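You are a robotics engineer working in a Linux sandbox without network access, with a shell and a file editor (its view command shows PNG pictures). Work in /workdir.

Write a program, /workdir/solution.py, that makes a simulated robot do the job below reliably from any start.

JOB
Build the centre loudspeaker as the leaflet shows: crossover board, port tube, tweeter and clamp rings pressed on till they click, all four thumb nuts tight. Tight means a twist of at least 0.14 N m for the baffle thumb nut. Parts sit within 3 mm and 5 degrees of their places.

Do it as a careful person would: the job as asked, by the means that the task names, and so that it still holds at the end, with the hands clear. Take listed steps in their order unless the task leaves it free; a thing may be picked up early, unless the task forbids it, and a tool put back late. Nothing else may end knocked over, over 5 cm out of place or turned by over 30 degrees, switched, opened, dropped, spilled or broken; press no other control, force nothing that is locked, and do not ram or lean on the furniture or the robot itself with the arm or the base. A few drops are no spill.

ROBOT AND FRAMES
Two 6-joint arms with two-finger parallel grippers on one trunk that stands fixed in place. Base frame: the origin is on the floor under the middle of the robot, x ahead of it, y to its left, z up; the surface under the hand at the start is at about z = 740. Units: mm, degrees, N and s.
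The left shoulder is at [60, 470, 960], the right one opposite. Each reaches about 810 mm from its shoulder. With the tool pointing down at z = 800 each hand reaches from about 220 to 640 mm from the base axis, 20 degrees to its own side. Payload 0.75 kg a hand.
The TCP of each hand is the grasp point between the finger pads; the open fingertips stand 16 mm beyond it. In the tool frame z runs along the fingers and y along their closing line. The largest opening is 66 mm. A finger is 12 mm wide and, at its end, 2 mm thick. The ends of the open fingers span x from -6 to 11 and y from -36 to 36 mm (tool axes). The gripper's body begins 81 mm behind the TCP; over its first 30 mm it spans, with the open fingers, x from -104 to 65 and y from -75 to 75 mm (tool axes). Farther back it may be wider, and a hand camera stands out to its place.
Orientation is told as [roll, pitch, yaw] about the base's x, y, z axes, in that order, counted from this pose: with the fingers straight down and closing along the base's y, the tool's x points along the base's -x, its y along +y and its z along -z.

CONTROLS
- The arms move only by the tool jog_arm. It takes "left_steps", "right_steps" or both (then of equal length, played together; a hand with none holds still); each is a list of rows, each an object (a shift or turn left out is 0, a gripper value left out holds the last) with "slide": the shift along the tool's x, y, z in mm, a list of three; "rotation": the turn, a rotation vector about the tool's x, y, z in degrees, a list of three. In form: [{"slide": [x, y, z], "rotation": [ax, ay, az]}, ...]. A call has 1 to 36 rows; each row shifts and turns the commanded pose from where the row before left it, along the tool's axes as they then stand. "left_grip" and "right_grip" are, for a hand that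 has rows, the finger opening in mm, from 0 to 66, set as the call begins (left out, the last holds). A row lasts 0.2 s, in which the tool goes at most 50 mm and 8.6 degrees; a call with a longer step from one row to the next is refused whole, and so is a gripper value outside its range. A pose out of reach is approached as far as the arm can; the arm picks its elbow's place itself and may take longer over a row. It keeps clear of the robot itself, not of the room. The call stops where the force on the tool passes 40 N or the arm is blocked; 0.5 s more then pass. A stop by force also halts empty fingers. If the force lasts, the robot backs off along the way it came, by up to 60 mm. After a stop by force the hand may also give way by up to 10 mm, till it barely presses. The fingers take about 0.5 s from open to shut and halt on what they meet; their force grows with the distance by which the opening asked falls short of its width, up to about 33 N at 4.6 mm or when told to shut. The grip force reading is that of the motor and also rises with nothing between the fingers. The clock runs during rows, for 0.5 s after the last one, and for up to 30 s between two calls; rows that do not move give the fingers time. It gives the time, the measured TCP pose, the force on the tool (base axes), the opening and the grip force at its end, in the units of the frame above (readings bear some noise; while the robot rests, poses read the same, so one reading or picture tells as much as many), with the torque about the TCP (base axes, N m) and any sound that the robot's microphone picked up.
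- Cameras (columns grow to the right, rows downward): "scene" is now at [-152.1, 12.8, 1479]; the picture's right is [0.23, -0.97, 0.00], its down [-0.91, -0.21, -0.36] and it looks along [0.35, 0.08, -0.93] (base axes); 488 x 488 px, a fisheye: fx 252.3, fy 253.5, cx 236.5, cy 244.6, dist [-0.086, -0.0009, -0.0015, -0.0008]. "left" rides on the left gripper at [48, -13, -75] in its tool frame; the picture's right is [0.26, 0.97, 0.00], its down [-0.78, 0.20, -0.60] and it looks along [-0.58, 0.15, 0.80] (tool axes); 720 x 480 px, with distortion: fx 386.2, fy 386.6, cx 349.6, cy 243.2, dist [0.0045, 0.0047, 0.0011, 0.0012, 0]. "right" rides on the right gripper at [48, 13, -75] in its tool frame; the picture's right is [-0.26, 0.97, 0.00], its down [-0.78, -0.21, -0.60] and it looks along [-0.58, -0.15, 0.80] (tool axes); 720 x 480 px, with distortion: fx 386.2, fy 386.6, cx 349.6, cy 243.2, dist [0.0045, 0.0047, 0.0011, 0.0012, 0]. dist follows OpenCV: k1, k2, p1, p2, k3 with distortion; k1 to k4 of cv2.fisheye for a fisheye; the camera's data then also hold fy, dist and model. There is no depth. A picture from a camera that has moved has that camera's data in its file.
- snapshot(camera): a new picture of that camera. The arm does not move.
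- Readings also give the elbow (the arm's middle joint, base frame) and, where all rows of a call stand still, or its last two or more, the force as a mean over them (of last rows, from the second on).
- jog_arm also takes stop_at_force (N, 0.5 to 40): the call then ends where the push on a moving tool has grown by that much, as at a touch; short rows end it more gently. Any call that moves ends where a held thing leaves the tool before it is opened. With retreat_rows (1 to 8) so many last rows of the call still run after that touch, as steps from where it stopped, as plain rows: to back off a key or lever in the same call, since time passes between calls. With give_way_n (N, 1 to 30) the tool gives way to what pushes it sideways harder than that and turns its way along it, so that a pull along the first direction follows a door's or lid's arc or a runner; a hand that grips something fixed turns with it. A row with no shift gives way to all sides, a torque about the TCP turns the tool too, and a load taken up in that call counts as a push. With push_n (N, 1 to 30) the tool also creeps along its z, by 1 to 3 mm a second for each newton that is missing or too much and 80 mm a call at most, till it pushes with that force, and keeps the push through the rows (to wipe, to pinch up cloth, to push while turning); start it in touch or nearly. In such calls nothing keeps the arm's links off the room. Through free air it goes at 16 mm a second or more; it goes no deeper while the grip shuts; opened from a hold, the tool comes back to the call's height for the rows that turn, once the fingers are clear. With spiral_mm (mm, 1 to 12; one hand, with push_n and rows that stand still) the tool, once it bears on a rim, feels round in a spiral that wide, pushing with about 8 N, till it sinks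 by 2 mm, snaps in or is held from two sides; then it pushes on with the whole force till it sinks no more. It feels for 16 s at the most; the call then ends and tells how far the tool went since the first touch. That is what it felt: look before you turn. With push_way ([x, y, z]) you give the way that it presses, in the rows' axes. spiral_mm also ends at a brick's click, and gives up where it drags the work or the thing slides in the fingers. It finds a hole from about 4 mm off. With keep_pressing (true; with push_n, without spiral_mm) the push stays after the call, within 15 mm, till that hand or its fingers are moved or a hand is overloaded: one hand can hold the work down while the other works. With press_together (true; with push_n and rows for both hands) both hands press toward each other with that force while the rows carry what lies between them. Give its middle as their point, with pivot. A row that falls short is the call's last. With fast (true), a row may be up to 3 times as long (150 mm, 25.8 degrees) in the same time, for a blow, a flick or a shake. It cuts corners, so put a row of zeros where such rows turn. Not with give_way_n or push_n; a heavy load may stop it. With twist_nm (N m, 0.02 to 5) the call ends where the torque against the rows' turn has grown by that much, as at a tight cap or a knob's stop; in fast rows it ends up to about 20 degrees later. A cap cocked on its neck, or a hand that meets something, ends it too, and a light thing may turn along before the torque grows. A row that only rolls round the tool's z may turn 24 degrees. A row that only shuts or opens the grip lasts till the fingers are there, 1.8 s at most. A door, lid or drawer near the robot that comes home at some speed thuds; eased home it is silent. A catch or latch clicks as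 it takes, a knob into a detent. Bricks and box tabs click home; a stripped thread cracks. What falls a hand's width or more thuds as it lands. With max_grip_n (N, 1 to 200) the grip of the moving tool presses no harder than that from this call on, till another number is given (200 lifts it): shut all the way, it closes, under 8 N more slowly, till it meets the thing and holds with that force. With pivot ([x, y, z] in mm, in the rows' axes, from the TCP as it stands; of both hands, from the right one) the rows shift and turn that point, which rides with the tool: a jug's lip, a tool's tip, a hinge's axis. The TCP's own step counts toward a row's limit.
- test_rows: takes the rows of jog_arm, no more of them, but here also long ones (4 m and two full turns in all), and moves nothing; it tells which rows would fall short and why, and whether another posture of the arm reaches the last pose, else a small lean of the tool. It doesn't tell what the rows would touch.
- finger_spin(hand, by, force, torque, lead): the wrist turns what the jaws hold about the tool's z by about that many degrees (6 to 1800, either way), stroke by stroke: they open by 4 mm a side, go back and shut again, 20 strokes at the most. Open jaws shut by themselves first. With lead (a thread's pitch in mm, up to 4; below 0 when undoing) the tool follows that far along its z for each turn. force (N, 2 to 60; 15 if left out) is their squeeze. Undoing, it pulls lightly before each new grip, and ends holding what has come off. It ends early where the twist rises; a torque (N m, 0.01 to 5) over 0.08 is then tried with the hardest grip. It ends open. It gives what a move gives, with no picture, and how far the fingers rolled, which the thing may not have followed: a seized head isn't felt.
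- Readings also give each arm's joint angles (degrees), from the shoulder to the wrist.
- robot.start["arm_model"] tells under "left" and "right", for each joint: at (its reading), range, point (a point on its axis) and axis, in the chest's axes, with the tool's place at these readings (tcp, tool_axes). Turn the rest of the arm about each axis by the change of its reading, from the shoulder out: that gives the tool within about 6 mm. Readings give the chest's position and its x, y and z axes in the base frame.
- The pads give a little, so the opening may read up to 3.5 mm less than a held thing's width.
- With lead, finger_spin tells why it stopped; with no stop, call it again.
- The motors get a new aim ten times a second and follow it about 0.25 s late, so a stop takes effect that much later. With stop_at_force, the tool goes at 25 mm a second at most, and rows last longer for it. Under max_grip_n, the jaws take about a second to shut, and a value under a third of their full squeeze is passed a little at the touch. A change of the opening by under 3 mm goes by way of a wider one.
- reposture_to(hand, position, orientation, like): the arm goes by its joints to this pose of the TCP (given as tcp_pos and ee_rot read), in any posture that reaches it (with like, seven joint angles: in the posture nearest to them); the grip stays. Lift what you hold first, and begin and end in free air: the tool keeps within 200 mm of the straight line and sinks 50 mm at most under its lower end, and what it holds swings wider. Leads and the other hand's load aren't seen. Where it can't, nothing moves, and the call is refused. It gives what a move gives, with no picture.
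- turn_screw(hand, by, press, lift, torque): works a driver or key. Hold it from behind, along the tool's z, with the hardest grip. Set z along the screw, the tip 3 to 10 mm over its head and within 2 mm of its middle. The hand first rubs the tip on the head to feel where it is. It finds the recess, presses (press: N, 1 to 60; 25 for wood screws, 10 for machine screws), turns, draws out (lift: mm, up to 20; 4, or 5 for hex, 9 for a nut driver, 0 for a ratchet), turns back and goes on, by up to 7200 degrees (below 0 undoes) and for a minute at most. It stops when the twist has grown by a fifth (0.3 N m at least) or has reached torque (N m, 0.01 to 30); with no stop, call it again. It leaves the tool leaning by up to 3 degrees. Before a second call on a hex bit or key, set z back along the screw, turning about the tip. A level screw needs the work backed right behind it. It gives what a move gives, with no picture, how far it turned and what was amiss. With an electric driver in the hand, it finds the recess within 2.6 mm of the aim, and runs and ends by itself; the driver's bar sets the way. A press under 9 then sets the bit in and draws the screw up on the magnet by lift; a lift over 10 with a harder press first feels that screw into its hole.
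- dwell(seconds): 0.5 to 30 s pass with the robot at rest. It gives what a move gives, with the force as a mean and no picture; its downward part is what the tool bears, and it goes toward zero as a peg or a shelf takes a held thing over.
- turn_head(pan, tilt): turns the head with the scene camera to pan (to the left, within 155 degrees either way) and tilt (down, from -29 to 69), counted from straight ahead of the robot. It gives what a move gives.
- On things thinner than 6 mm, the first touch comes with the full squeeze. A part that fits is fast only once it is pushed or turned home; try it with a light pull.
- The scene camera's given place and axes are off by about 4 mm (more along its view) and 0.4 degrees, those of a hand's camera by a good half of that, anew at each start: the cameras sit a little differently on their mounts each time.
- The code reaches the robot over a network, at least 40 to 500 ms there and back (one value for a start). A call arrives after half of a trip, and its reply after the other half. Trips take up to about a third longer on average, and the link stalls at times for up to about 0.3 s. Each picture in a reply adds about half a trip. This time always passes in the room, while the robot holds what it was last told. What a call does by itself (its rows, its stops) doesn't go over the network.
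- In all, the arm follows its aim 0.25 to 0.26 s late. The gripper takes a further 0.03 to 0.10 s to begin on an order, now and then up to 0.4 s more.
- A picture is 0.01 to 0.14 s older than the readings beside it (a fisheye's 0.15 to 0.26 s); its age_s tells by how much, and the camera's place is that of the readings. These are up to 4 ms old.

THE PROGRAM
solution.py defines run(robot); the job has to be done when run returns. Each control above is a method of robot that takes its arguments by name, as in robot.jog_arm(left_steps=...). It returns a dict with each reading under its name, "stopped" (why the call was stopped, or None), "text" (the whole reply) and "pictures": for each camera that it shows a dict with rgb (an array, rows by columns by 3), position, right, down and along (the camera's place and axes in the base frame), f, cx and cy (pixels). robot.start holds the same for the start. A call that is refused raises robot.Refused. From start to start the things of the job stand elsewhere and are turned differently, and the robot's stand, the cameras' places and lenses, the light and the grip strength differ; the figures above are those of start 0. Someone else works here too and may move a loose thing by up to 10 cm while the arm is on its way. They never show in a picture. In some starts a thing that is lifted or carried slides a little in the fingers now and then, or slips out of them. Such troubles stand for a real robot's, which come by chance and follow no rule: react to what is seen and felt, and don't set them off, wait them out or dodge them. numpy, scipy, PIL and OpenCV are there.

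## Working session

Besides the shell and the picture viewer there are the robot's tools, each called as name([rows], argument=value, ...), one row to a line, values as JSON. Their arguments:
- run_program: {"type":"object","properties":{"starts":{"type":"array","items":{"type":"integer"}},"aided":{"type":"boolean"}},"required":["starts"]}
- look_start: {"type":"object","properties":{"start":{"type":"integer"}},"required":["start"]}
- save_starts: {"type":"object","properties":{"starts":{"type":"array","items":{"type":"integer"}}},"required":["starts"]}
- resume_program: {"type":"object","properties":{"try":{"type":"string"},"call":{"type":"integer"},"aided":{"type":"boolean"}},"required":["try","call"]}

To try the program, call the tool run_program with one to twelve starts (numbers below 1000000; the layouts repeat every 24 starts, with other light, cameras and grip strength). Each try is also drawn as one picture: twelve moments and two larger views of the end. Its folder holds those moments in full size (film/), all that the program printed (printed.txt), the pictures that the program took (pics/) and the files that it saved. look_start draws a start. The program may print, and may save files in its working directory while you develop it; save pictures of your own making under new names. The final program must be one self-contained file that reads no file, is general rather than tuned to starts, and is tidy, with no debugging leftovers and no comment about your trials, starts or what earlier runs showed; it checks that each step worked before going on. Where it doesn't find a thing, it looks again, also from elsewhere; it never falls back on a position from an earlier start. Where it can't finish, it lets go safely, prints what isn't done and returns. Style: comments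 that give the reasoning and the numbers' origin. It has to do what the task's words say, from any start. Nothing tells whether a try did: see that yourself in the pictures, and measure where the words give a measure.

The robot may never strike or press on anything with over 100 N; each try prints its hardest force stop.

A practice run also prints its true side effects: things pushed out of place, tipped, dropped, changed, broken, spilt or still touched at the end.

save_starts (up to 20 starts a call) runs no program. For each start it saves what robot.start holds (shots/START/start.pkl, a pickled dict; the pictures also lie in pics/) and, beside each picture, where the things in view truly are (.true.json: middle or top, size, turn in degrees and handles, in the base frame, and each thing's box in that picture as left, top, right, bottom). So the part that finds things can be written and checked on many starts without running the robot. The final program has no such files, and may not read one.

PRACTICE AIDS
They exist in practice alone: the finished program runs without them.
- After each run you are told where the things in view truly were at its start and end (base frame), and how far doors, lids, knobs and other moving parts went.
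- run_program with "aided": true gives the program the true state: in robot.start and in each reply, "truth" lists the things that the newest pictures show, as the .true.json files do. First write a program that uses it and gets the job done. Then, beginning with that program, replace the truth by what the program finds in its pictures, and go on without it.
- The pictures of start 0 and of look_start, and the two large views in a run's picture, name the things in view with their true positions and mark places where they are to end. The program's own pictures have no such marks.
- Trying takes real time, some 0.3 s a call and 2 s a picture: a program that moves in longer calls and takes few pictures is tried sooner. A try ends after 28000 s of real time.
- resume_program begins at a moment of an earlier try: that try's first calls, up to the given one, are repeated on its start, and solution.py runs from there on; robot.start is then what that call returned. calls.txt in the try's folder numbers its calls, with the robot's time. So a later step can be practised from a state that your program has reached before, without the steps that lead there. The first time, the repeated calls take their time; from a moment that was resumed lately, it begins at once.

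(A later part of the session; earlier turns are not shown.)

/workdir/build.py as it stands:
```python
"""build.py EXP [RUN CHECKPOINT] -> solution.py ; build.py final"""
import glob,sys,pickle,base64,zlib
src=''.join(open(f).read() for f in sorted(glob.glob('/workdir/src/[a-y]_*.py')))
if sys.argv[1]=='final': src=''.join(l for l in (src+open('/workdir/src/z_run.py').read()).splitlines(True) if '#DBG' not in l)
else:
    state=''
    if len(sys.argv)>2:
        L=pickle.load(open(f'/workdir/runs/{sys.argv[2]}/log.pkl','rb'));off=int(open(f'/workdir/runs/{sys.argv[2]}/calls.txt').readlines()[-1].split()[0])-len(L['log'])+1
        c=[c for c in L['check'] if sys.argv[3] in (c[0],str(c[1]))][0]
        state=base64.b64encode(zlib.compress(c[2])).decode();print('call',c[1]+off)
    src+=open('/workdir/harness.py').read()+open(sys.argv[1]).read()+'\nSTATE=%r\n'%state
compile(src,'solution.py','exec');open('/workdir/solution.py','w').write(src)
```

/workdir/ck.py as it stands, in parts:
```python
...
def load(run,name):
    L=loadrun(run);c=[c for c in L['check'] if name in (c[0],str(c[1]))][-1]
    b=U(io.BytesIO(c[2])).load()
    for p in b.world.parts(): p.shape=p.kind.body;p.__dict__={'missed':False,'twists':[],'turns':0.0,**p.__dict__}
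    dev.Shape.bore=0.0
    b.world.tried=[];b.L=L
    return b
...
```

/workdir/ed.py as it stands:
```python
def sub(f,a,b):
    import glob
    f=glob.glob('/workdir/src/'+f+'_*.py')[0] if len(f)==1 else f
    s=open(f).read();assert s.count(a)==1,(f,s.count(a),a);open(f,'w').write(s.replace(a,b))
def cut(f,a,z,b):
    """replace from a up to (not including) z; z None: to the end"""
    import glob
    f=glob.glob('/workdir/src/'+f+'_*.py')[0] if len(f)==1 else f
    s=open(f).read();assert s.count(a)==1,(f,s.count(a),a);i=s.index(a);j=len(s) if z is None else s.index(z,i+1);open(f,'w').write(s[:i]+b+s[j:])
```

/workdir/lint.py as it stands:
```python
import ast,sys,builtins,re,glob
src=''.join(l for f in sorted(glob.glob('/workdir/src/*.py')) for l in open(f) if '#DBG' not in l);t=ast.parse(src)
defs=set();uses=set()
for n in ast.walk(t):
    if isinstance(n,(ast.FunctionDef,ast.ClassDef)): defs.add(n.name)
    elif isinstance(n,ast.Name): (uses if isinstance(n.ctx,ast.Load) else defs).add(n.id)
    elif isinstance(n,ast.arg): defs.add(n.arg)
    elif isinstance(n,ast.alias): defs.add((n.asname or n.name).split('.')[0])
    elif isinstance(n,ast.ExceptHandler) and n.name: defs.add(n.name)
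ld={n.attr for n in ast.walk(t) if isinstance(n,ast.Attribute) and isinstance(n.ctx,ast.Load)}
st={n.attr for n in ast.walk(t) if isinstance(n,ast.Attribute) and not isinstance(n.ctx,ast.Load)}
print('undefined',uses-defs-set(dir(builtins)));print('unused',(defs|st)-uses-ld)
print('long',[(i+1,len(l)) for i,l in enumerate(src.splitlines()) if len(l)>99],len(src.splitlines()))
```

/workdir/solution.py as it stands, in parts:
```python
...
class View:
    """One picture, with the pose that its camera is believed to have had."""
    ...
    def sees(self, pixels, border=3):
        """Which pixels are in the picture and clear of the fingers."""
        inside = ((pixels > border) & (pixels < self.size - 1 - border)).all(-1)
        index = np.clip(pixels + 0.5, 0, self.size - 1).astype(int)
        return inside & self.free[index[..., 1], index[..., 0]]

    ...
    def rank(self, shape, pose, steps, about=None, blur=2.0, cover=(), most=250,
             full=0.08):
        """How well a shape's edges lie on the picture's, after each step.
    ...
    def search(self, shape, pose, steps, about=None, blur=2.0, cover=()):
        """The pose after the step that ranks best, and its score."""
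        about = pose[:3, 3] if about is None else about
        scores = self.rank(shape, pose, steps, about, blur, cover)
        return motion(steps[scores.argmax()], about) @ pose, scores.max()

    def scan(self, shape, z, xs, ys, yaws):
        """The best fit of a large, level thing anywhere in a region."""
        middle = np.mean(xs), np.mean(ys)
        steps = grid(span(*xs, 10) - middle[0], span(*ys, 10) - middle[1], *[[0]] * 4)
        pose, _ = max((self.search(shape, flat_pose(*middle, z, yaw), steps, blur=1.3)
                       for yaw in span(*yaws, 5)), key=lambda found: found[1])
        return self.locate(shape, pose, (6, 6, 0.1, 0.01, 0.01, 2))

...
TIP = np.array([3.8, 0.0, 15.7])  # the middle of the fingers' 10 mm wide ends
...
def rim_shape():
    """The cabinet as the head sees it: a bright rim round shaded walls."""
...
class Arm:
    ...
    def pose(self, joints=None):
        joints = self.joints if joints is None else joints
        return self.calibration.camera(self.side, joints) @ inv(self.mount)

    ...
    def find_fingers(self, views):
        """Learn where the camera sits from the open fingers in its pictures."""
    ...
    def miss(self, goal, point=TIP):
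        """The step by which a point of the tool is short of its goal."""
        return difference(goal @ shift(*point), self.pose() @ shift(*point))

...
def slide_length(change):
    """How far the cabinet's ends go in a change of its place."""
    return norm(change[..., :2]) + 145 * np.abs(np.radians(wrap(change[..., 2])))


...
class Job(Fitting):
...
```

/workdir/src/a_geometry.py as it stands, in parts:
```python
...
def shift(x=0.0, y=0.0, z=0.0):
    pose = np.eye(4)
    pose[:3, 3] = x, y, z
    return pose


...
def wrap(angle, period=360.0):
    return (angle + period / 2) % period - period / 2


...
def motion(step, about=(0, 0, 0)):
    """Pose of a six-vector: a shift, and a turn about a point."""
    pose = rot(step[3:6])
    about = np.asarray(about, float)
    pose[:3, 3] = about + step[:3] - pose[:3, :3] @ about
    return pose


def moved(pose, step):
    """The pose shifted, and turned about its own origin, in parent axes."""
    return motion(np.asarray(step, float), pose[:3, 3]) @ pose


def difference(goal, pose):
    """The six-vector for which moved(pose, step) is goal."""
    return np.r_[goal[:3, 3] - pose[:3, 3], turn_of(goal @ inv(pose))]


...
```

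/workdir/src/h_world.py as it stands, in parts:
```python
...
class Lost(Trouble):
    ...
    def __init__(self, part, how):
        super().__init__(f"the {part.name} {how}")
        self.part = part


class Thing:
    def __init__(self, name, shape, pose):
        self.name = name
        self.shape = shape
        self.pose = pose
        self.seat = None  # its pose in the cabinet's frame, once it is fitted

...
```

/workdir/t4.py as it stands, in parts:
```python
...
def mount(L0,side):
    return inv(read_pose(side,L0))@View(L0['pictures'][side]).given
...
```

```bash
cd /workdir && cat src/b_shapes.py src/d_view.py | grep -v '#DBG'; grep -n "print(" solution.py
```

```text
# ----------------------------------------------------------------------------
# Shapes: the edges by which a thing is known, and the solids that hide them.
# ----------------------------------------------------------------------------

# How the colour changes across an edge, going away from the face that it
# bounds, as weights on red, green and blue. ANY takes a change of any kind.
ANY = (0.0, 0.0, 0.0)
DARK = (0.34, 0.33, 0.33)
LIGHT = (-0.34, -0.33, -0.33)
PALE = (0.0, -0.2, -0.8)
GREY = (0.9, 0.0, -0.8)
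GREEN = (1.0, -0.2, 0.0)
YELLOW = (-0.5, -0.5, 0.0)
DULL = (1.0, 0.2, -0.2)


class Shape:
    """Edge samples and convex solids of a thing, in its own frame.

    A sample holds a point, its tangent, the outward direction, a colour, and
    whether it is a square corner that only shows as part of the silhouette.
    """

    def __init__(self, step=3.0):
        self.step = step
        self.samples = np.zeros((0, 13))
        self.boxes = []
        self.cones = []
        self.flanks = []
        self.bore = 0.0  # the radius of an upright hole through its middle

    def add(self, other, place=np.zeros(3)):
        """Take in another shape, shifted to a place."""
        def shifted(cone):
            centre, zs, radii = cone
            return centre + place[:2], np.add(zs, place[2]), radii

        self.samples = np.vstack([self.samples, other.samples + np.r_[place, np.zeros(10)]])
        self.boxes += [box + place for box in other.boxes]
        self.cones += map(shifted, other.cones)
        self.flanks += [(shifted(cone), colour) for cone, colour in other.flanks]

    @staticmethod
    def _rows(points, tangent, outward, colour, corner):
        parts = [np.broadcast_to(np.asarray(part, float), points.shape)
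                 for part in (points, tangent, outward, colour)]
        return np.column_stack(parts + [np.full(len(points), float(corner))])

    def _line_rows(self, start, end, outward, colour, step=None, corner=False):
        start, way = np.array(start, float), np.subtract(end, start)
        count = max(1, int(norm(way) / (step or self.step) + 0.37))
        along = (np.arange(count)[:, None] + 1) / (count + 1)
        return self._rows(start + along * way, unit(way), outward, colour, corner)

    def line(self, start, end, outward, colour=ANY, step=None, corner=False):
        self.samples = np.vstack([self.samples, self._line_rows(
            start, end, outward, colour, step, corner)])

    def circle(self, centre, radius, colour=ANY, step=None, facing=0):
        """A level circle round a disc of that colour.

        facing is 1 or -1 for the silhouette of a solid's top or bottom.
        """
        count = max(12, int(2 * np.pi * radius / (step or self.step)))
        angle = np.arange(count) * 2 * np.pi / count
        out = np.c_[np.cos(angle), np.sin(angle), np.zeros(count)]
        self.samples = np.vstack([self.samples, self._rows(
            centre + radius * out, np.cross(EZ, out), out + facing * EZ, colour,
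            facing != 0)])

    def rectangle(self, xs, ys, z, colour=ANY, step=None):
        for x, y, sign in zip(sorted(xs), sorted(ys), (-1, 1)):
            self.line((x, ys[0], z), (x, ys[1], z), sign * EX, colour, step)
            self.line((xs[0], y, z), (xs[1], y, z), sign * EY, colour, step)

    def box(self, xs, ys, zs, colour=None, step=None):
        """A solid box; with a colour, its silhouette is made of edges."""
        box = np.sort([xs, ys, zs], axis=1).T.astype(float)
        self.boxes.append(box)
        if colour is None:
            return
        middle, half = box.mean(0), (box[1] - box[0]) / 2
        for out in grid(*[(-1, 0, 1)] * 3):
            if np.count_nonzero(out) == 2:
                self.line(middle + half * (out - (out == 0)),
                          middle + half * (out + (out == 0)),
                          out, colour, step, corner=True)

    def cone(self, centre, zs, radii, colour=None):
        """An upright round solid; with a colour, its flanks are edges too."""
        cone = np.array(centre, float), zs, np.broadcast_to(radii, 2)
        self.cones.append(cone)
        if colour is not None:
            self.flanks.append((cone, colour))

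    def drum(self, zs, radii, colour=ANY, centre=(0, 0)):
        """A round solid whose whole silhouette is made of edges."""
        self.cone(centre, zs, radii, colour)
        for z, radius, facing in zip(zs, np.broadcast_to(radii, 2), (-1, 1)):
            self.circle((*centre, z), radius, colour, facing=facing)

    def distance(self, points, first=0):
        """How far points are from the solids, from the first box on; below 0 inside."""
        nearest = np.full(len(points), np.inf)
        excesses = [np.maximum(low - points, points - high)
                    for low, high in self.boxes[first:]]
        for centre, zs, radii in self.cones:
            z = points[:, 2]
            excesses.append(np.c_[
                norm(points[:, :2] - centre) - np.interp(z, zs, radii),
                np.maximum(zs[0] - z, z - zs[1])])
        for excess in excesses:
            nearest = np.minimum(nearest, norm(np.maximum(excess, 0))
                                 + np.minimum(excess.max(1), 0))
        return nearest

    def bounds(self):
        """The lowest and the highest corner of a box round the solids."""
        corners = np.vstack(self.boxes + [
            [np.r_[centre - max(radii), zs[0]], np.r_[centre + max(radii), zs[1]]]
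            for centre, zs, radii in self.cones])
        return corners.min(0), corners.max(0)

    def hides(self, points, eye, grow=-0.25):
        """Which points lie behind the solids, grown by a margin."""
        way = eye - points
        way[np.abs(way) < 1e-6] = 1e-6

        def behind(low, high):
            near, far = (low - grow - points) / way, (high + grow - points) / way
            return (np.maximum(np.minimum(near, far).max(1), 0)
                    < np.minimum(np.maximum(near, far).min(1), 1))

        hidden = np.zeros(len(points), bool)
        if not (self.boxes or self.cones) or not behind(*self.bounds).any():
            return hidden
        for box in self.boxes:
            hidden |= behind(*box)
        level = (way[:, :2] ** 2).sum(1)
        for centre, zs, radii in self.cones:
            # A cone counts as three cylinders that lie inside it.
            cuts = np.linspace(0, 1, 2 if radii[0] == radii[1] else 4)
            offset = points[:, :2] - centre
            nearest = -(offset * way[:, :2]).sum(1) / level
            for part in zip(cuts, cuts[1:]):
                low, high = np.interp(part, (0, 1), zs)
                ends = np.sort(np.clip(
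                    (np.array([[low - grow], [high + grow]]) - points[:, 2])
                    / way[:, 2], 0, 1), axis=0)
                closest = offset + np.clip(nearest, *ends)[:, None] * way[:, :2]
                radius = np.interp(part, (0, 1), radii).min() + grow
                hidden |= (ends[0] < ends[1]) & (norm(closest) < radius)
        if self.bore:
            ends = [points + way * (z - points[:, 2:]) / way[:, 2:] for *_, z in self.bounds]
            hidden &= norm(np.array(ends)[..., :2]).max(0) > self.bore - grow
        return hidden

    def edges(self, eye):
        """The edge samples that can be seen from a point."""
        point, tangent, outward = np.split(self.samples[:, :9], 3, axis=1)
        grazed = (np.abs((outward * (eye - point)).sum(1))
                  < np.abs((np.cross(tangent, outward) * (eye - point)).sum(1)))
        rows = [self.samples[grazed | (self.samples[:, 12] == 0)]]
        for (centre, zs, radii), colour in self.flanks:
            to_eye = eye[:2] - centre
            slope = (radii[1] - radii[0]) / (zs[1] - zs[0])
            cosine = (radii[0] + slope * (eye[2] - zs[0])) / norm(to_eye)
            if abs(cosine) < 0.98:
                for sign in (-1, 1):
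                    out = rz(heading(to_eye)
                             + sign * np.degrees(np.arccos(cosine)))[:3, 0]
                    rows.append(self._line_rows(
                        *(np.r_[centre, z] + r * out for z, r in zip(zs, radii)),
                        out, colour, min(self.step, 2.0)))
        rows = np.vstack(rows)
        return rows[~self.hides(rows[:, :3], eye)]


# ----------------------------------------------------------------------------
# Pictures, and fitting a shape's edges to them.
# ----------------------------------------------------------------------------

# An edge is taken to be found to within a third of a pixel, but neighbouring
# samples share their errors; this larger spread keeps fits from being too sure.
EDGE_PX = 1.0
SLOPE_UNIT = 0.002  # contrasts are kept as bytes, in this unit
# Steps to try, in standard deviations; the first is no step at all.
SCATTER = np.vstack([np.zeros(6), np.random.default_rng(0).normal(0, 1.2, (1500, 6))])


class Fit:
    """A fitted pose, with what the picture says about it."""

    def __init__(self, pose, sureness=np.zeros((6, 6)), count=0, tried=0):
        self.pose = pose
        self.sureness = sureness  # information on moved(pose, step)
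        self.count = count  # the edge samples that matched
        self.tried = tried  # and all those in view
        self.share = count / max(tried, 1)

    def good(self, share=0.5, count=30):
        return self.share >= share and self.count >= count


class View:
    """One picture, with the pose that its camera is believed to have had."""

    def __init__(self, picture, camera=None):
        self.rgb = cv2.GaussianBlur(np.ascontiguousarray(picture["rgb"]), (0, 0), 0.7)
        self.size = np.array(self.rgb.shape[1::-1])
        self.focal = np.array([picture["f"], picture.get("fy", picture["f"])])
        self.centre = np.array([picture["cx"], picture["cy"]])
        self.lens = np.asarray(picture.get("dist", np.zeros(5)), float)
        self.fisheye = picture.get("model") == "fisheye"
        self.given = shift(*picture["position"])
        self.given[:3, :3] = Rotation.from_matrix(np.column_stack(
            [picture[axis] for axis in ("right", "down", "along")])).as_matrix()
        self.camera = self.given if camera is None else camera
        self.free = np.ones(self.rgb.shape[:2], bool)  # not behind the fingers
        self.wood = np.ones(3)  # the tints of the bench in this camera

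    def pixels(self, local):
        """Pixels of points given in the camera's frame."""
        flat = local[..., :2] / np.maximum(local[..., 2:], 1.0)
        square = (flat ** 2).sum(-1, keepdims=True)
        if self.fisheye:
            radius = np.sqrt(square) + 1e-9
            angle = np.arctan(radius)
            flat = flat / radius * angle * np.polyval(
                np.r_[self.lens[3::-1], 1.0], angle ** 2)
        else:
            skew = self.lens[3:1:-1]
            square = np.minimum(square, 9.0)
            flat = (flat * (1 + square * (self.lens[0] + self.lens[1] * square)
                            + 2 * np.clip(flat @ skew, -0.1, 0.1)[..., None])
                    + square * skew)
        return flat * self.focal + self.centre

    def project(self, points):
        return self.pixels(apply(inv(self.camera), points))

    def on_level(self, pixels, z):
        """Where the rays through pixels of a hand camera meet a level plane."""
        matrix = np.diag(np.r_[self.focal, 1.0])
        matrix[:2, 2] = self.centre
        flat = cv2.undistortPoints(np.reshape(pixels, (-1, 1, 2)).astype(float),
                                   matrix, self.lens)[:, 0]
        rays = np.c_[flat, np.ones(len(flat))] @ self.camera[:3, :3].T
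        eye = self.camera[:3, 3]
        return eye + rays * (z - eye[2]) / np.minimum(rays[:, 2:], -1e-3)

    def sees(self, pixels, border=3):
        """Which pixels are in the picture and clear of the fingers."""
        inside = ((pixels > border) & (pixels < self.size - 1 - border)).all(-1)
        index = np.clip(pixels + 0.5, 0, self.size - 1).astype(int)
        return inside & self.free[index[..., 1], index[..., 0]]

    def shows(self, points, cover=()):
        """Which points are in plain sight; cover holds (shape, pose) pairs."""
        seen = self.sees(self.project(points))
        for shape, pose in cover:
            if seen.any():
                seen[seen] = ~shape.hides(apply(inv(pose), points[seen]),
                                          apply(inv(pose), self.camera[:3, 3]), 1.5)
        return seen

    def detail(self, points, cover=()):
        """Pixels to a level millimetre at points; 0 where they are not seen."""
        ray = self.camera[:3, 3] - points
        return self.shows(points, cover) * self.focal[0] * ray[:, 2] / norm(ray) ** 2

    def tints_at(self, points):
        """The tints that points show, as multiples of those of the bench."""
        index = np.clip(self.project(points) + 0.5, 0, self.size - 1).astype(int)
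        return tints(self.rgb[index[..., 1], index[..., 0]]) / self.wood

    def painted(self, points, paint):
        """Which points show tints between the bounds of paint."""
        here = self.tints_at(points)
        return ((here >= paint[0]) & (here <= paint[1])).all(-1)

    def visible(self, shape, pose, cover=()):
        """The edge samples of a shape that are in plain sight."""
        rows = shape.edges(apply(inv(pose), self.camera[:3, 3]))
        return rows[self.shows(apply(pose, rows[:, :3]), cover)] if cover else rows

    def outline(self, rows, pose):
        """Pixels of edge samples, and their outward normals in the picture."""
        here = self.project(apply(pose, rows[:, :3]))
        along, out = (self.project(apply(pose, rows[:, :3] + 0.1 * way)) - here
                      for way in (rows[:, 3:6], rows[:, 6:9]))
        normal = unit(along[:, ::-1] * (1, -1))
        return here, normal * np.where((normal * out).sum(1) < 0, -1, 1)[:, None]

    @functools.lru_cache(maxsize=30)
    def slopes(self, blur):
        """The contrast of each colour along the rows and along the columns."""
        soft = cv2.GaussianBlur(self.rgb.astype(np.float32), (0, 0), blur)
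        both = cv2.merge([cv2.Sobel(soft, -1, *way) for way in ((1, 0), (0, 1))])
        both *= blur / 8 / SLOPE_UNIT / (soft @ np.float32(DARK) + 25)[..., None]
        return np.clip(both.round(), -127, 127).astype(np.int8).reshape(-1, 6)

    def rank(self, shape, pose, steps, about=None, blur=2.0, cover=(), most=250,
             full=0.08):
        """How well a shape's edges lie on the picture's, after each step.

        Up to most samples are tried; a contrast of full counts fully.
        """
        rows = self.visible(shape, pose, cover)
        rows = rows[::len(rows) // most + 1]
        if not len(rows):
            return np.zeros(len(steps))
        normal = self.outline(rows, pose)[1].astype(np.float32) * SLOPE_UNIT
        about = pose[:3, 3] if about is None else about
        arms = apply(pose, rows[:, :3]) - about
        scores = []
        for some in np.array_split(steps, len(steps) // 500 + 1):
            turns = Rotation.from_rotvec(some[:, 3:], degrees=True).as_matrix()
            pixels = self.project(arms @ turns.transpose(0, 2, 1)
                                  + about + some[:, None, :3])
            seen = self.sees(pixels)
            index = np.clip(pixels + 0.5, 0, self.size - 1).astype(int)
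            slope = self.slopes(blur).take(index[..., 1] * self.size[0] + index[..., 0], 0)
            slope = slope[..., :3] * normal[:, :1] + slope[..., 3:] * normal[:, 1:]
            strength = np.clip(response(slope, rows[:, 9:12]) / full, -0.3, 1)
            # A few samples that happen to lie on edges are no evidence.
            scores.append((strength * seen).sum(1)
                          / (seen.sum(1) + 0.15 * len(rows)))
        return np.concatenate(scores)

    def search(self, shape, pose, steps, about=None, blur=2.0, cover=()):
        """The pose after the step that ranks best, and its score."""
        about = pose[:3, 3] if about is None else about
        scores = self.rank(shape, pose, steps, about, blur, cover)
        return motion(steps[scores.argmax()], about) @ pose, scores.max()

    def scan(self, shape, z, xs, ys, yaws):
        """The best fit of a large, level thing anywhere in a region."""
        middle = np.mean(xs), np.mean(ys)
        steps = grid(span(*xs, 10) - middle[0], span(*ys, 10) - middle[1], *[[0]] * 4)
        pose, _ = max((self.search(shape, flat_pose(*middle, z, yaw), steps, blur=1.3)
                       for yaw in span(*yaws, 5)), key=lambda found: found[1])
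        return self.locate(shape, pose, (6, 6, 0.1, 0.01, 0.01, 2))

    def locate(self, shape, pose, spread, cover=(), tries=3):
        """Fit a shape that may be too far off for its edges to be matched.

        Poses drawn from its spread are ranked on a blurred picture, then
        ever closer round the best ones on a sharper picture.
        """
        doubt = covariance(spread)
        steps = SCATTER @ np.linalg.cholesky(doubt).T
        points = apply(pose, self.visible(shape, pose, cover)[:, :3])
        points = points[self.sees(self.project(points))]
        if len(points) < 8:
            return Fit(pose)
        astray = np.mean([norm(self.project(apply(motion(step, pose[:3, 3]), points))
                               - self.project(points)) for step in steps[:30]])
        blur = 4.0 if astray > 15 else 2.0
        scores = self.rank(shape, pose, steps[:int(100 + 8 * astray ** 2)],
                           blur=blur, cover=cover)
        fits = []
        for step in steps[np.argsort(-scores)[:tries]]:
            guess = moved(pose, step)
            for pixels, blur in ((6, 2.0), (2, 1.3)):
                if astray > 1.5 * pixels:
                    guess, _ = self.search(shape, guess, steps[:400] * pixels / astray,
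                                           blur=blur, cover=cover)
            fits.append(self.fit(shape, guess, doubt, cover, pose, (5, 3, 3, 2, 2)))
        return max(fits, key=lambda fit: fit.share * fit.count ** 0.3)

    def match(self, pixels, normal, colour, reach):
        """Offsets along the normals to the likeliest edges, and their worth."""
        steps = np.arange(-reach - 2, reach + 3)
        profile = 0
        for aside in (-1, 0, 1):
            where = (pixels + aside * normal[:, ::-1] * (1, -1))[:, None] \
                + steps[:, None] * normal[:, None]
            profile = profile + cv2.remap(
                self.rgb, where.astype(np.float32), None, cv2.INTER_LINEAR,
                borderMode=cv2.BORDER_REPLICATE) / 3
        slope = response((profile[:, 2:] - profile[:, :-2]) / 2, colour[:, None])
        before, here, after = slope[:, :-2], slope[:, 1:-1], slope[:, 2:]
        # The grain of the wood stays under a contrast of about 1 % a pixel.
        contrast = here / (profile[:, 2:-2].mean(2) + 25)
        offsets = steps[2:-2] + 0.5 * (before - after) / np.minimum(
            before - 2 * here + after, -1e-6)
        worth = np.clip((contrast - 0.008) / 0.03, 0, 1)
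        worth *= (here >= before) & (here > after) & self.sees(
            pixels[:, None] + steps[2:-2, None] * normal[:, None])
        liking = (worth * np.clip(contrast, 0, 0.15) ** 0.5
                  / (1 + (1.5 * steps[2:-2] / reach) ** 2))
        best = np.arange(len(pixels)), liking.argmax(1)
        return np.where(worth[best] > 0, offsets[best], 0), worth[best]

    def fit(self, shape, pose, spread, cover=(), prior=None,
            reaches=(8, 5, 3, 2, 2)):
        """Move a shape until its edges lie on those in the picture.

        spread tells how far the pose may be from prior: six standard
        deviations or a covariance, of a step as moved() takes it.
        """
        prior = pose if prior is None else prior
        pull = np.linalg.inv(covariance(spread))
        result = Fit(pose)
        for reach in reaches:
            rows = self.visible(shape, pose, cover)
            pixels, normal = self.outline(rows, pose)
            seen = self.sees(pixels)
            if seen.sum() < 8:
                return Fit(pose)
            rows, pixels, normal = rows[seen], pixels[seen], normal[seen]
            offsets, worth = self.match(pixels, normal, rows[:, 9:12], reach)
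            points = apply(pose, rows[:, :3])
            by_shift = np.stack(
                [((self.project(points + 0.1 * axis) - pixels) * normal).sum(1)
                 for axis in np.eye(3)], 1) / 0.1
            slopes = np.c_[by_shift,
                           np.radians(np.cross(points - pose[:3, 3], by_shift))]
            back, step = difference(prior, pose), np.zeros(6)
            for width in np.array([0.8, 0.5, 0.35, 0.3, 0.3]) * reach:
                left = offsets - slopes @ step
                weight = worth / (1 + (left / width) ** 2) ** 1.5 / EDGE_PX ** 2
                sureness = slopes.T @ (slopes * weight[:, None])
                step = np.linalg.solve(
                    sureness + pull, slopes.T @ (weight * offsets) + pull @ back)
            pose = moved(pose, step)
            hit = (worth > 0.15) & (np.abs(offsets - slopes @ step) < 1.2)
            result = Fit(pose, sureness, int(hit.sum()), len(hit))
        return result


def tints(colours):
    """Brightness, green over red and blue over red."""
    return np.concatenate([colours.mean(-1, keepdims=True),
                           colours[..., 1:] / (colours[..., :1] + 1.0)], -1)


def wood_in(views):
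    """The tints of the bench: it is most of what is both bright and warm."""
    some = tints(np.vstack([view.rgb[::8, ::8][view.free[::8, ::8]] for view in views]))
    return np.median(some[(some[:, 2] < 0.78)
                          & (some[:, 0] > np.percentile(some[:, 0], 45))], axis=0)


def fit_in_all(views, shape, pose, spread, cover=(), most=4):
    """One pose for a shape from the pictures that show it best."""
    def worth(view):
        rows = shape.edges(apply(inv(pose), view.camera[:3, 3]))
        detail = view.detail(apply(pose, rows[::3, :3]), cover)
        return detail.mean() * (detail > 0).mean()

    ranked = sorted(((worth(view), view) for view in views), key=lambda pair: -pair[0])
    fits = [view.locate(shape, pose, spread, cover, tries=1)
            for value, view in ranked[:most] if value > 0.45 * ranked[0][0]]
    fits = [fit for fit in fits if fit.count]
    if not fits:
        return Fit(pose)
    matrix, pull = np.linalg.inv(covariance(spread)) / 100, np.zeros(6)
    for fit in fits:
        # The cameras' own poses are good to a millimetre and a tenth of a degree.
        weight = fit.share ** 6 * np.linalg.inv(
            np.linalg.inv(fit.sureness + np.linalg.inv(covariance(spread)))
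            + covariance((1, 1, 1, 0.1, 0.1, 0.1)))
        matrix, pull = matrix + weight, pull + weight @ difference(fit.pose, pose)
    return Fit(moved(pose, np.linalg.solve(matrix, pull)), matrix,
               sum(fit.count for fit in fits), 8 + sum(fit.tried for fit in fits))


def response(slope, colour):
    """Strength of colour slopes in the sense that their edges should have."""
    return np.where(colour.any(-1), (slope * colour).sum(-1),
                    np.sqrt((slope ** 2).mean(-1)))


def covariance(spread):
    spread = np.asarray(spread, float)
    return np.diag(spread ** 2) if spread.ndim == 1 else spread


3043:            print(f"Trying again: {trouble}.")
3066:        print("The loudspeaker is built.")
3068:        print(f"Stopped: {error}. Not done: {', '.join(kind.name for kind, _ in steps)}.")
```

```bash
cd /workdir && python3 - <<'E'
import ast,collections,re
src=open('solution.py').read();T=ast.parse(src)
calls=collections.defaultdict(list)
for n in ast.walk(T):
    if isinstance(n,ast.Call):
        name=n.func.attr if isinstance(n.func,ast.Attribute) else getattr(n.func,'id',None)
        calls[name].append(n)
def check(f,cls):
    args=[a.arg for a in f.args.args]
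    if cls and args and args[0]=='self': args=args[1:]
    name=cls if f.name=='__init__' else f.name
    for i,a in list(enumerate(args))[len(args)-len(f.args.defaults):]:
        if not any(len(c.args)>i or any(isinstance(x,ast.Starred) for x in c.args) or any(k.arg in(a,None) for k in c.keywords) for c in calls[name]): print('never passed',name,a)
    used={n.id for n in ast.walk(f) if isinstance(n,ast.Name)}
    for a in args:
        if a not in used: print('unused arg',name,a)
for n in T.body:
    if isinstance(n,ast.FunctionDef): check(n,None)
    if isinstance(n,ast.ClassDef):
        for f in n.body:
            if isinstance(f,ast.FunctionDef): check(f,n.name)
E
grep -n -i -E "(#|\"\"\").*\b(run|runs|start|starts|tried|trial|test|tests|practice|layout|observed|showed|seen in|simulat\w*)\b" solution.py | cut -c1-150
```

```text
never passed wrap period
never passed circle step
never passed View camera
never passed sees border
never passed search about
never passed miss point
332:# The arm's joints. The link lengths are those of robot.start["arm_model"].
1389:    """How far the command runs ahead of each joint, turning down and up.
1537:        """Joints that turn evenly from start to goal, a row apart."""
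1780:VANTAGES = 14  # tried by each hand at most, to get eight good pictures of the cabinet
1962:        """Add the missing parts of a kind that are seen in some cells."""
1983:        """Add the missing nuts that are seen in some cells."""
2990:        """Run a nut down its stud and make it tight."""
```

```bash
cd /workdir && grep -n "def wrap" -A3 src/*.py; grep -n "def miss" -A6 src/i_arm.py; grep -n "about" src/d_view.py; grep -n "\.rank(\|\.search(" src/*.py; grep -n "wrap(.*,.*)" harness.py show.py src/*.py | cut -c1-160; grep -n "View(" harness.py show.py dev.py| cut -c1-160; grep -n "border" src/*.py; grep -n "\.miss(.*,.*)" src/*.py harness.py | cut -c1-170
```

```text
src/a_geometry.py:72:def wrap(angle, period=360.0):
src/a_geometry.py-73-    return (angle + period / 2) % period - period / 2
src/a_geometry.py-74-
src/a_geometry.py-75-
288:    def miss(self, goal, point=TIP):
289-        """The step by which a point of the tool is short of its goal."""
290-        return difference(goal @ shift(*point), self.pose() @ shift(*point))
291-
292-    def creep(self, goal, backs, way=EZ):
293-        """Near a pose in steps, each making good the last one's miss; False if stopped."""
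294-        return not any(self.glide(shift(*way * back) @ goal)["stopped"] for back in backs)
14:    """A fitted pose, with what the picture says about it."""
125:    def rank(self, shape, pose, steps, about=None, blur=2.0, cover=(), most=250,
136:        about = pose[:3, 3] if about is None else about
137:        arms = apply(pose, rows[:, :3]) - about
142:                                  + about + some[:, None, :3])
153:    def search(self, shape, pose, steps, about=None, blur=2.0, cover=()):
155:        about = pose[:3, 3] if about is None else about
156:        scores = self.rank(shape, pose, steps, about, blur, cover)
157:        return motion(steps[scores.argmax()], about) @ pose, scores.max()
206:        # The grain of the wood stays under a contrast of about 1 % a pixel.
src/d_view.py:156:        scores = self.rank(shape, pose, steps, about, blur, cover)
src/d_view.py:163:        pose, _ = max((self.search(shape, flat_pose(*middle, z, yaw), steps, blur=1.3)
src/d_view.py:182:        scores = self.rank(shape, pose, steps[:int(100 + 8 * astray ** 2)],
src/d_view.py:189:                    guess, _ = self.search(shape, guess, steps[:400] * pixels / astray,
src/h_world.py:160:                        scores = view.rank(kind.shape, pose, some, blur=1.3, most=90,
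harness.py:81:        print('  %-16s'%p.name,p.middle.round(),'tilt %.0f'%tilt_of(p.pose),t and ('err',(p.middle-t['centre']).round(1),t['tilt'],p.kind.period a
harness.py:85:    print('  TRUE',name,[(apply(inv(C),t['centre']).round(1).tolist(),np.subtract(t['foot_top_z'],740).tolist(),t['tilt'],round(wrap(t['yaw']-c[0]
src/a_geometry.py:72:def wrap(angle, period=360.0):
src/m_cabinet.py:20:    return norm(change[..., :2]) + 145 * np.abs(np.radians(wrap(change[..., 2])))
dev.py:63:    v=View(o['pic'],o['camera']);v.free=clear_of_fingers(v,o['mount'],o['gap']);v.side=o['side'];return v
src/d_view.py:74:    def sees(self, pixels, border=3):
src/d_view.py:76:        inside = ((pixels > border) & (pixels < self.size - 1 - border)).all(-1)
src/d_view.py:203:                borderMode=cv2.BORDER_REPLICATE) / 3
src/l_handling.py:47:        print('  pick', part.name, arm.side, 'lean', round(180 - tilt_of(tool)), 'gap', grasp.gap, 'miss', arm.miss(tool).round(1)[:3], N())  #DBG
src/n_job.py:158:        print('  touch', (-arm.miss(tool)[:3]).round(1), arm.force.round(), N())  #DBG
src/n_job.py:318:        if arm.miss(self.at_nut(arm, nut, 4))[2] > 0:
src/n_job.py:323:        if norm(arm.miss(self.at_nut(arm, nut, 0))[:2]) > 6:
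```

```bash
cd /workdir && sed -n 158,163p src/h_world.py; grep -n "def moved" -A4 src/a_geometry.py; python3 - <<'E'
from ed import *
sub('a','''def wrap(angle, period=360.0):
    return (angle + period / 2) % period - period / 2
''','''def wrap(angle):
    return (angle + 180) % 360 - 180
''')
sub('i','''    def miss(self, goal, point=TIP):
        """The step by which a point of the tool is short of its goal."""
        return difference(goal @ shift(*point), self.pose() @ shift(*point))
''','''    def miss(self, goal):
        """The step by which the fingertips are short of their goal."""
        return difference(goal @ shift(*TIP), self.pose() @ shift(*TIP))
''')
sub('d','def __init__(self, picture, camera=None):','def __init__(self, picture):')
sub('d','self.camera = self.given if camera is None else camera','self.camera = self.given')
sub('dev.py',"v=View(o['pic'],o['camera']);","v=View(o['pic']);v.camera=o['camera'];")
sub('d','''    def sees(self, pixels, border=3):''','''    def sees(self, pixels):''')
sub('d','((pixels > border) & (pixels < self.size - 1 - border))','((pixels > 3) & (pixels < self.size - 4))')
sub('d','''    def search(self, shape, pose, steps, about=None, blur=2.0, cover=()):
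        """The pose after the step that ranks best, and its score."""
        about = pose[:3, 3] if about is None else about
        scores = self.rank(shape, pose, steps, about, blur, cover)
        return motion(steps[scores.argmax()], about) @ pose, scores.max()
''','''    def search(self, shape, pose, steps, blur, cover=()):
        """The pose after the step that ranks best, and its score."""
        scores = self.rank(shape, pose, steps, blur, cover)
        return moved(pose, steps[scores.argmax()]), scores.max()
''')
sub('d','''    def rank(self, shape, pose, steps, about=None, blur=2.0, cover=(), most=250,
             full=0.08):''','''    def rank(self, shape, pose, steps, blur, cover=(), most=250, full=0.08):''')
sub('d','about = pose[:3, 3] if about is None else about','about = pose[:3, 3]')
s=open('harness.py').read()
open('harness.py','w').write('def wrap(a,p=360.0): return (a+p/2)%p-p/2\n'+s)
E
python3 build.py final && python3 lint.py && cat > t62.py <<'E'
"""the tidied file gives the same fits as the one before"""
import importlib.util,pickle,numpy as np
out=[]
for f in ('bak/final037.py','solution.py'):
    sp=importlib.util.spec_from_file_location('m',f);m=importlib.util.module_from_spec(sp);sp.loader.exec_module(m)
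    class R: start=pickle.load(open('shots/3/start.pkl','rb'))
    j=m.Job(R);v=m.View(R.start['pictures']['scene'])
    a=j.arms[0];a.find_fingers([m.View(R.start['pictures']['left'])])
    out.append(np.r_[v.scan(m.rim_shape(),740,(300,700),(-300,400),(-90,85)).pose.ravel(),a.mount.ravel(),a.miss(m.DOWN),m.slide_length(np.array([3,4,275.]))])
print(np.abs(out[0]-out[1]).max())
E
OMP_NUM_THREADS=1 python3 t62.py
```

```text
                            kind.paint).mean(1) > 0.55]
                    if len(some):
                        scores = view.rank(kind.shape, pose, some, blur=1.3, most=90,
                                           full=0.025)
                        found.append((scores.max(), moved(pose, some[scores.argmax()])))
        poses = []
104:def moved(pose, step):
105-    """The pose shifted, and turned about its own origin, in parent axes."""
106-    return motion(np.asarray(step, float), pose[:3, 3]) @ pose
107-
108-
undefined set()
unused {'_', 'run'}
long [] 3070
0.0
```

```bash
cd /workdir && cp solution.py bak/final037.py && rm -rf bak/src11 && cp -r src bak/src11 && md5sum solution.py
```

```text
8afcd83d3b446df1a445a690cf5d6817  solution.py
```

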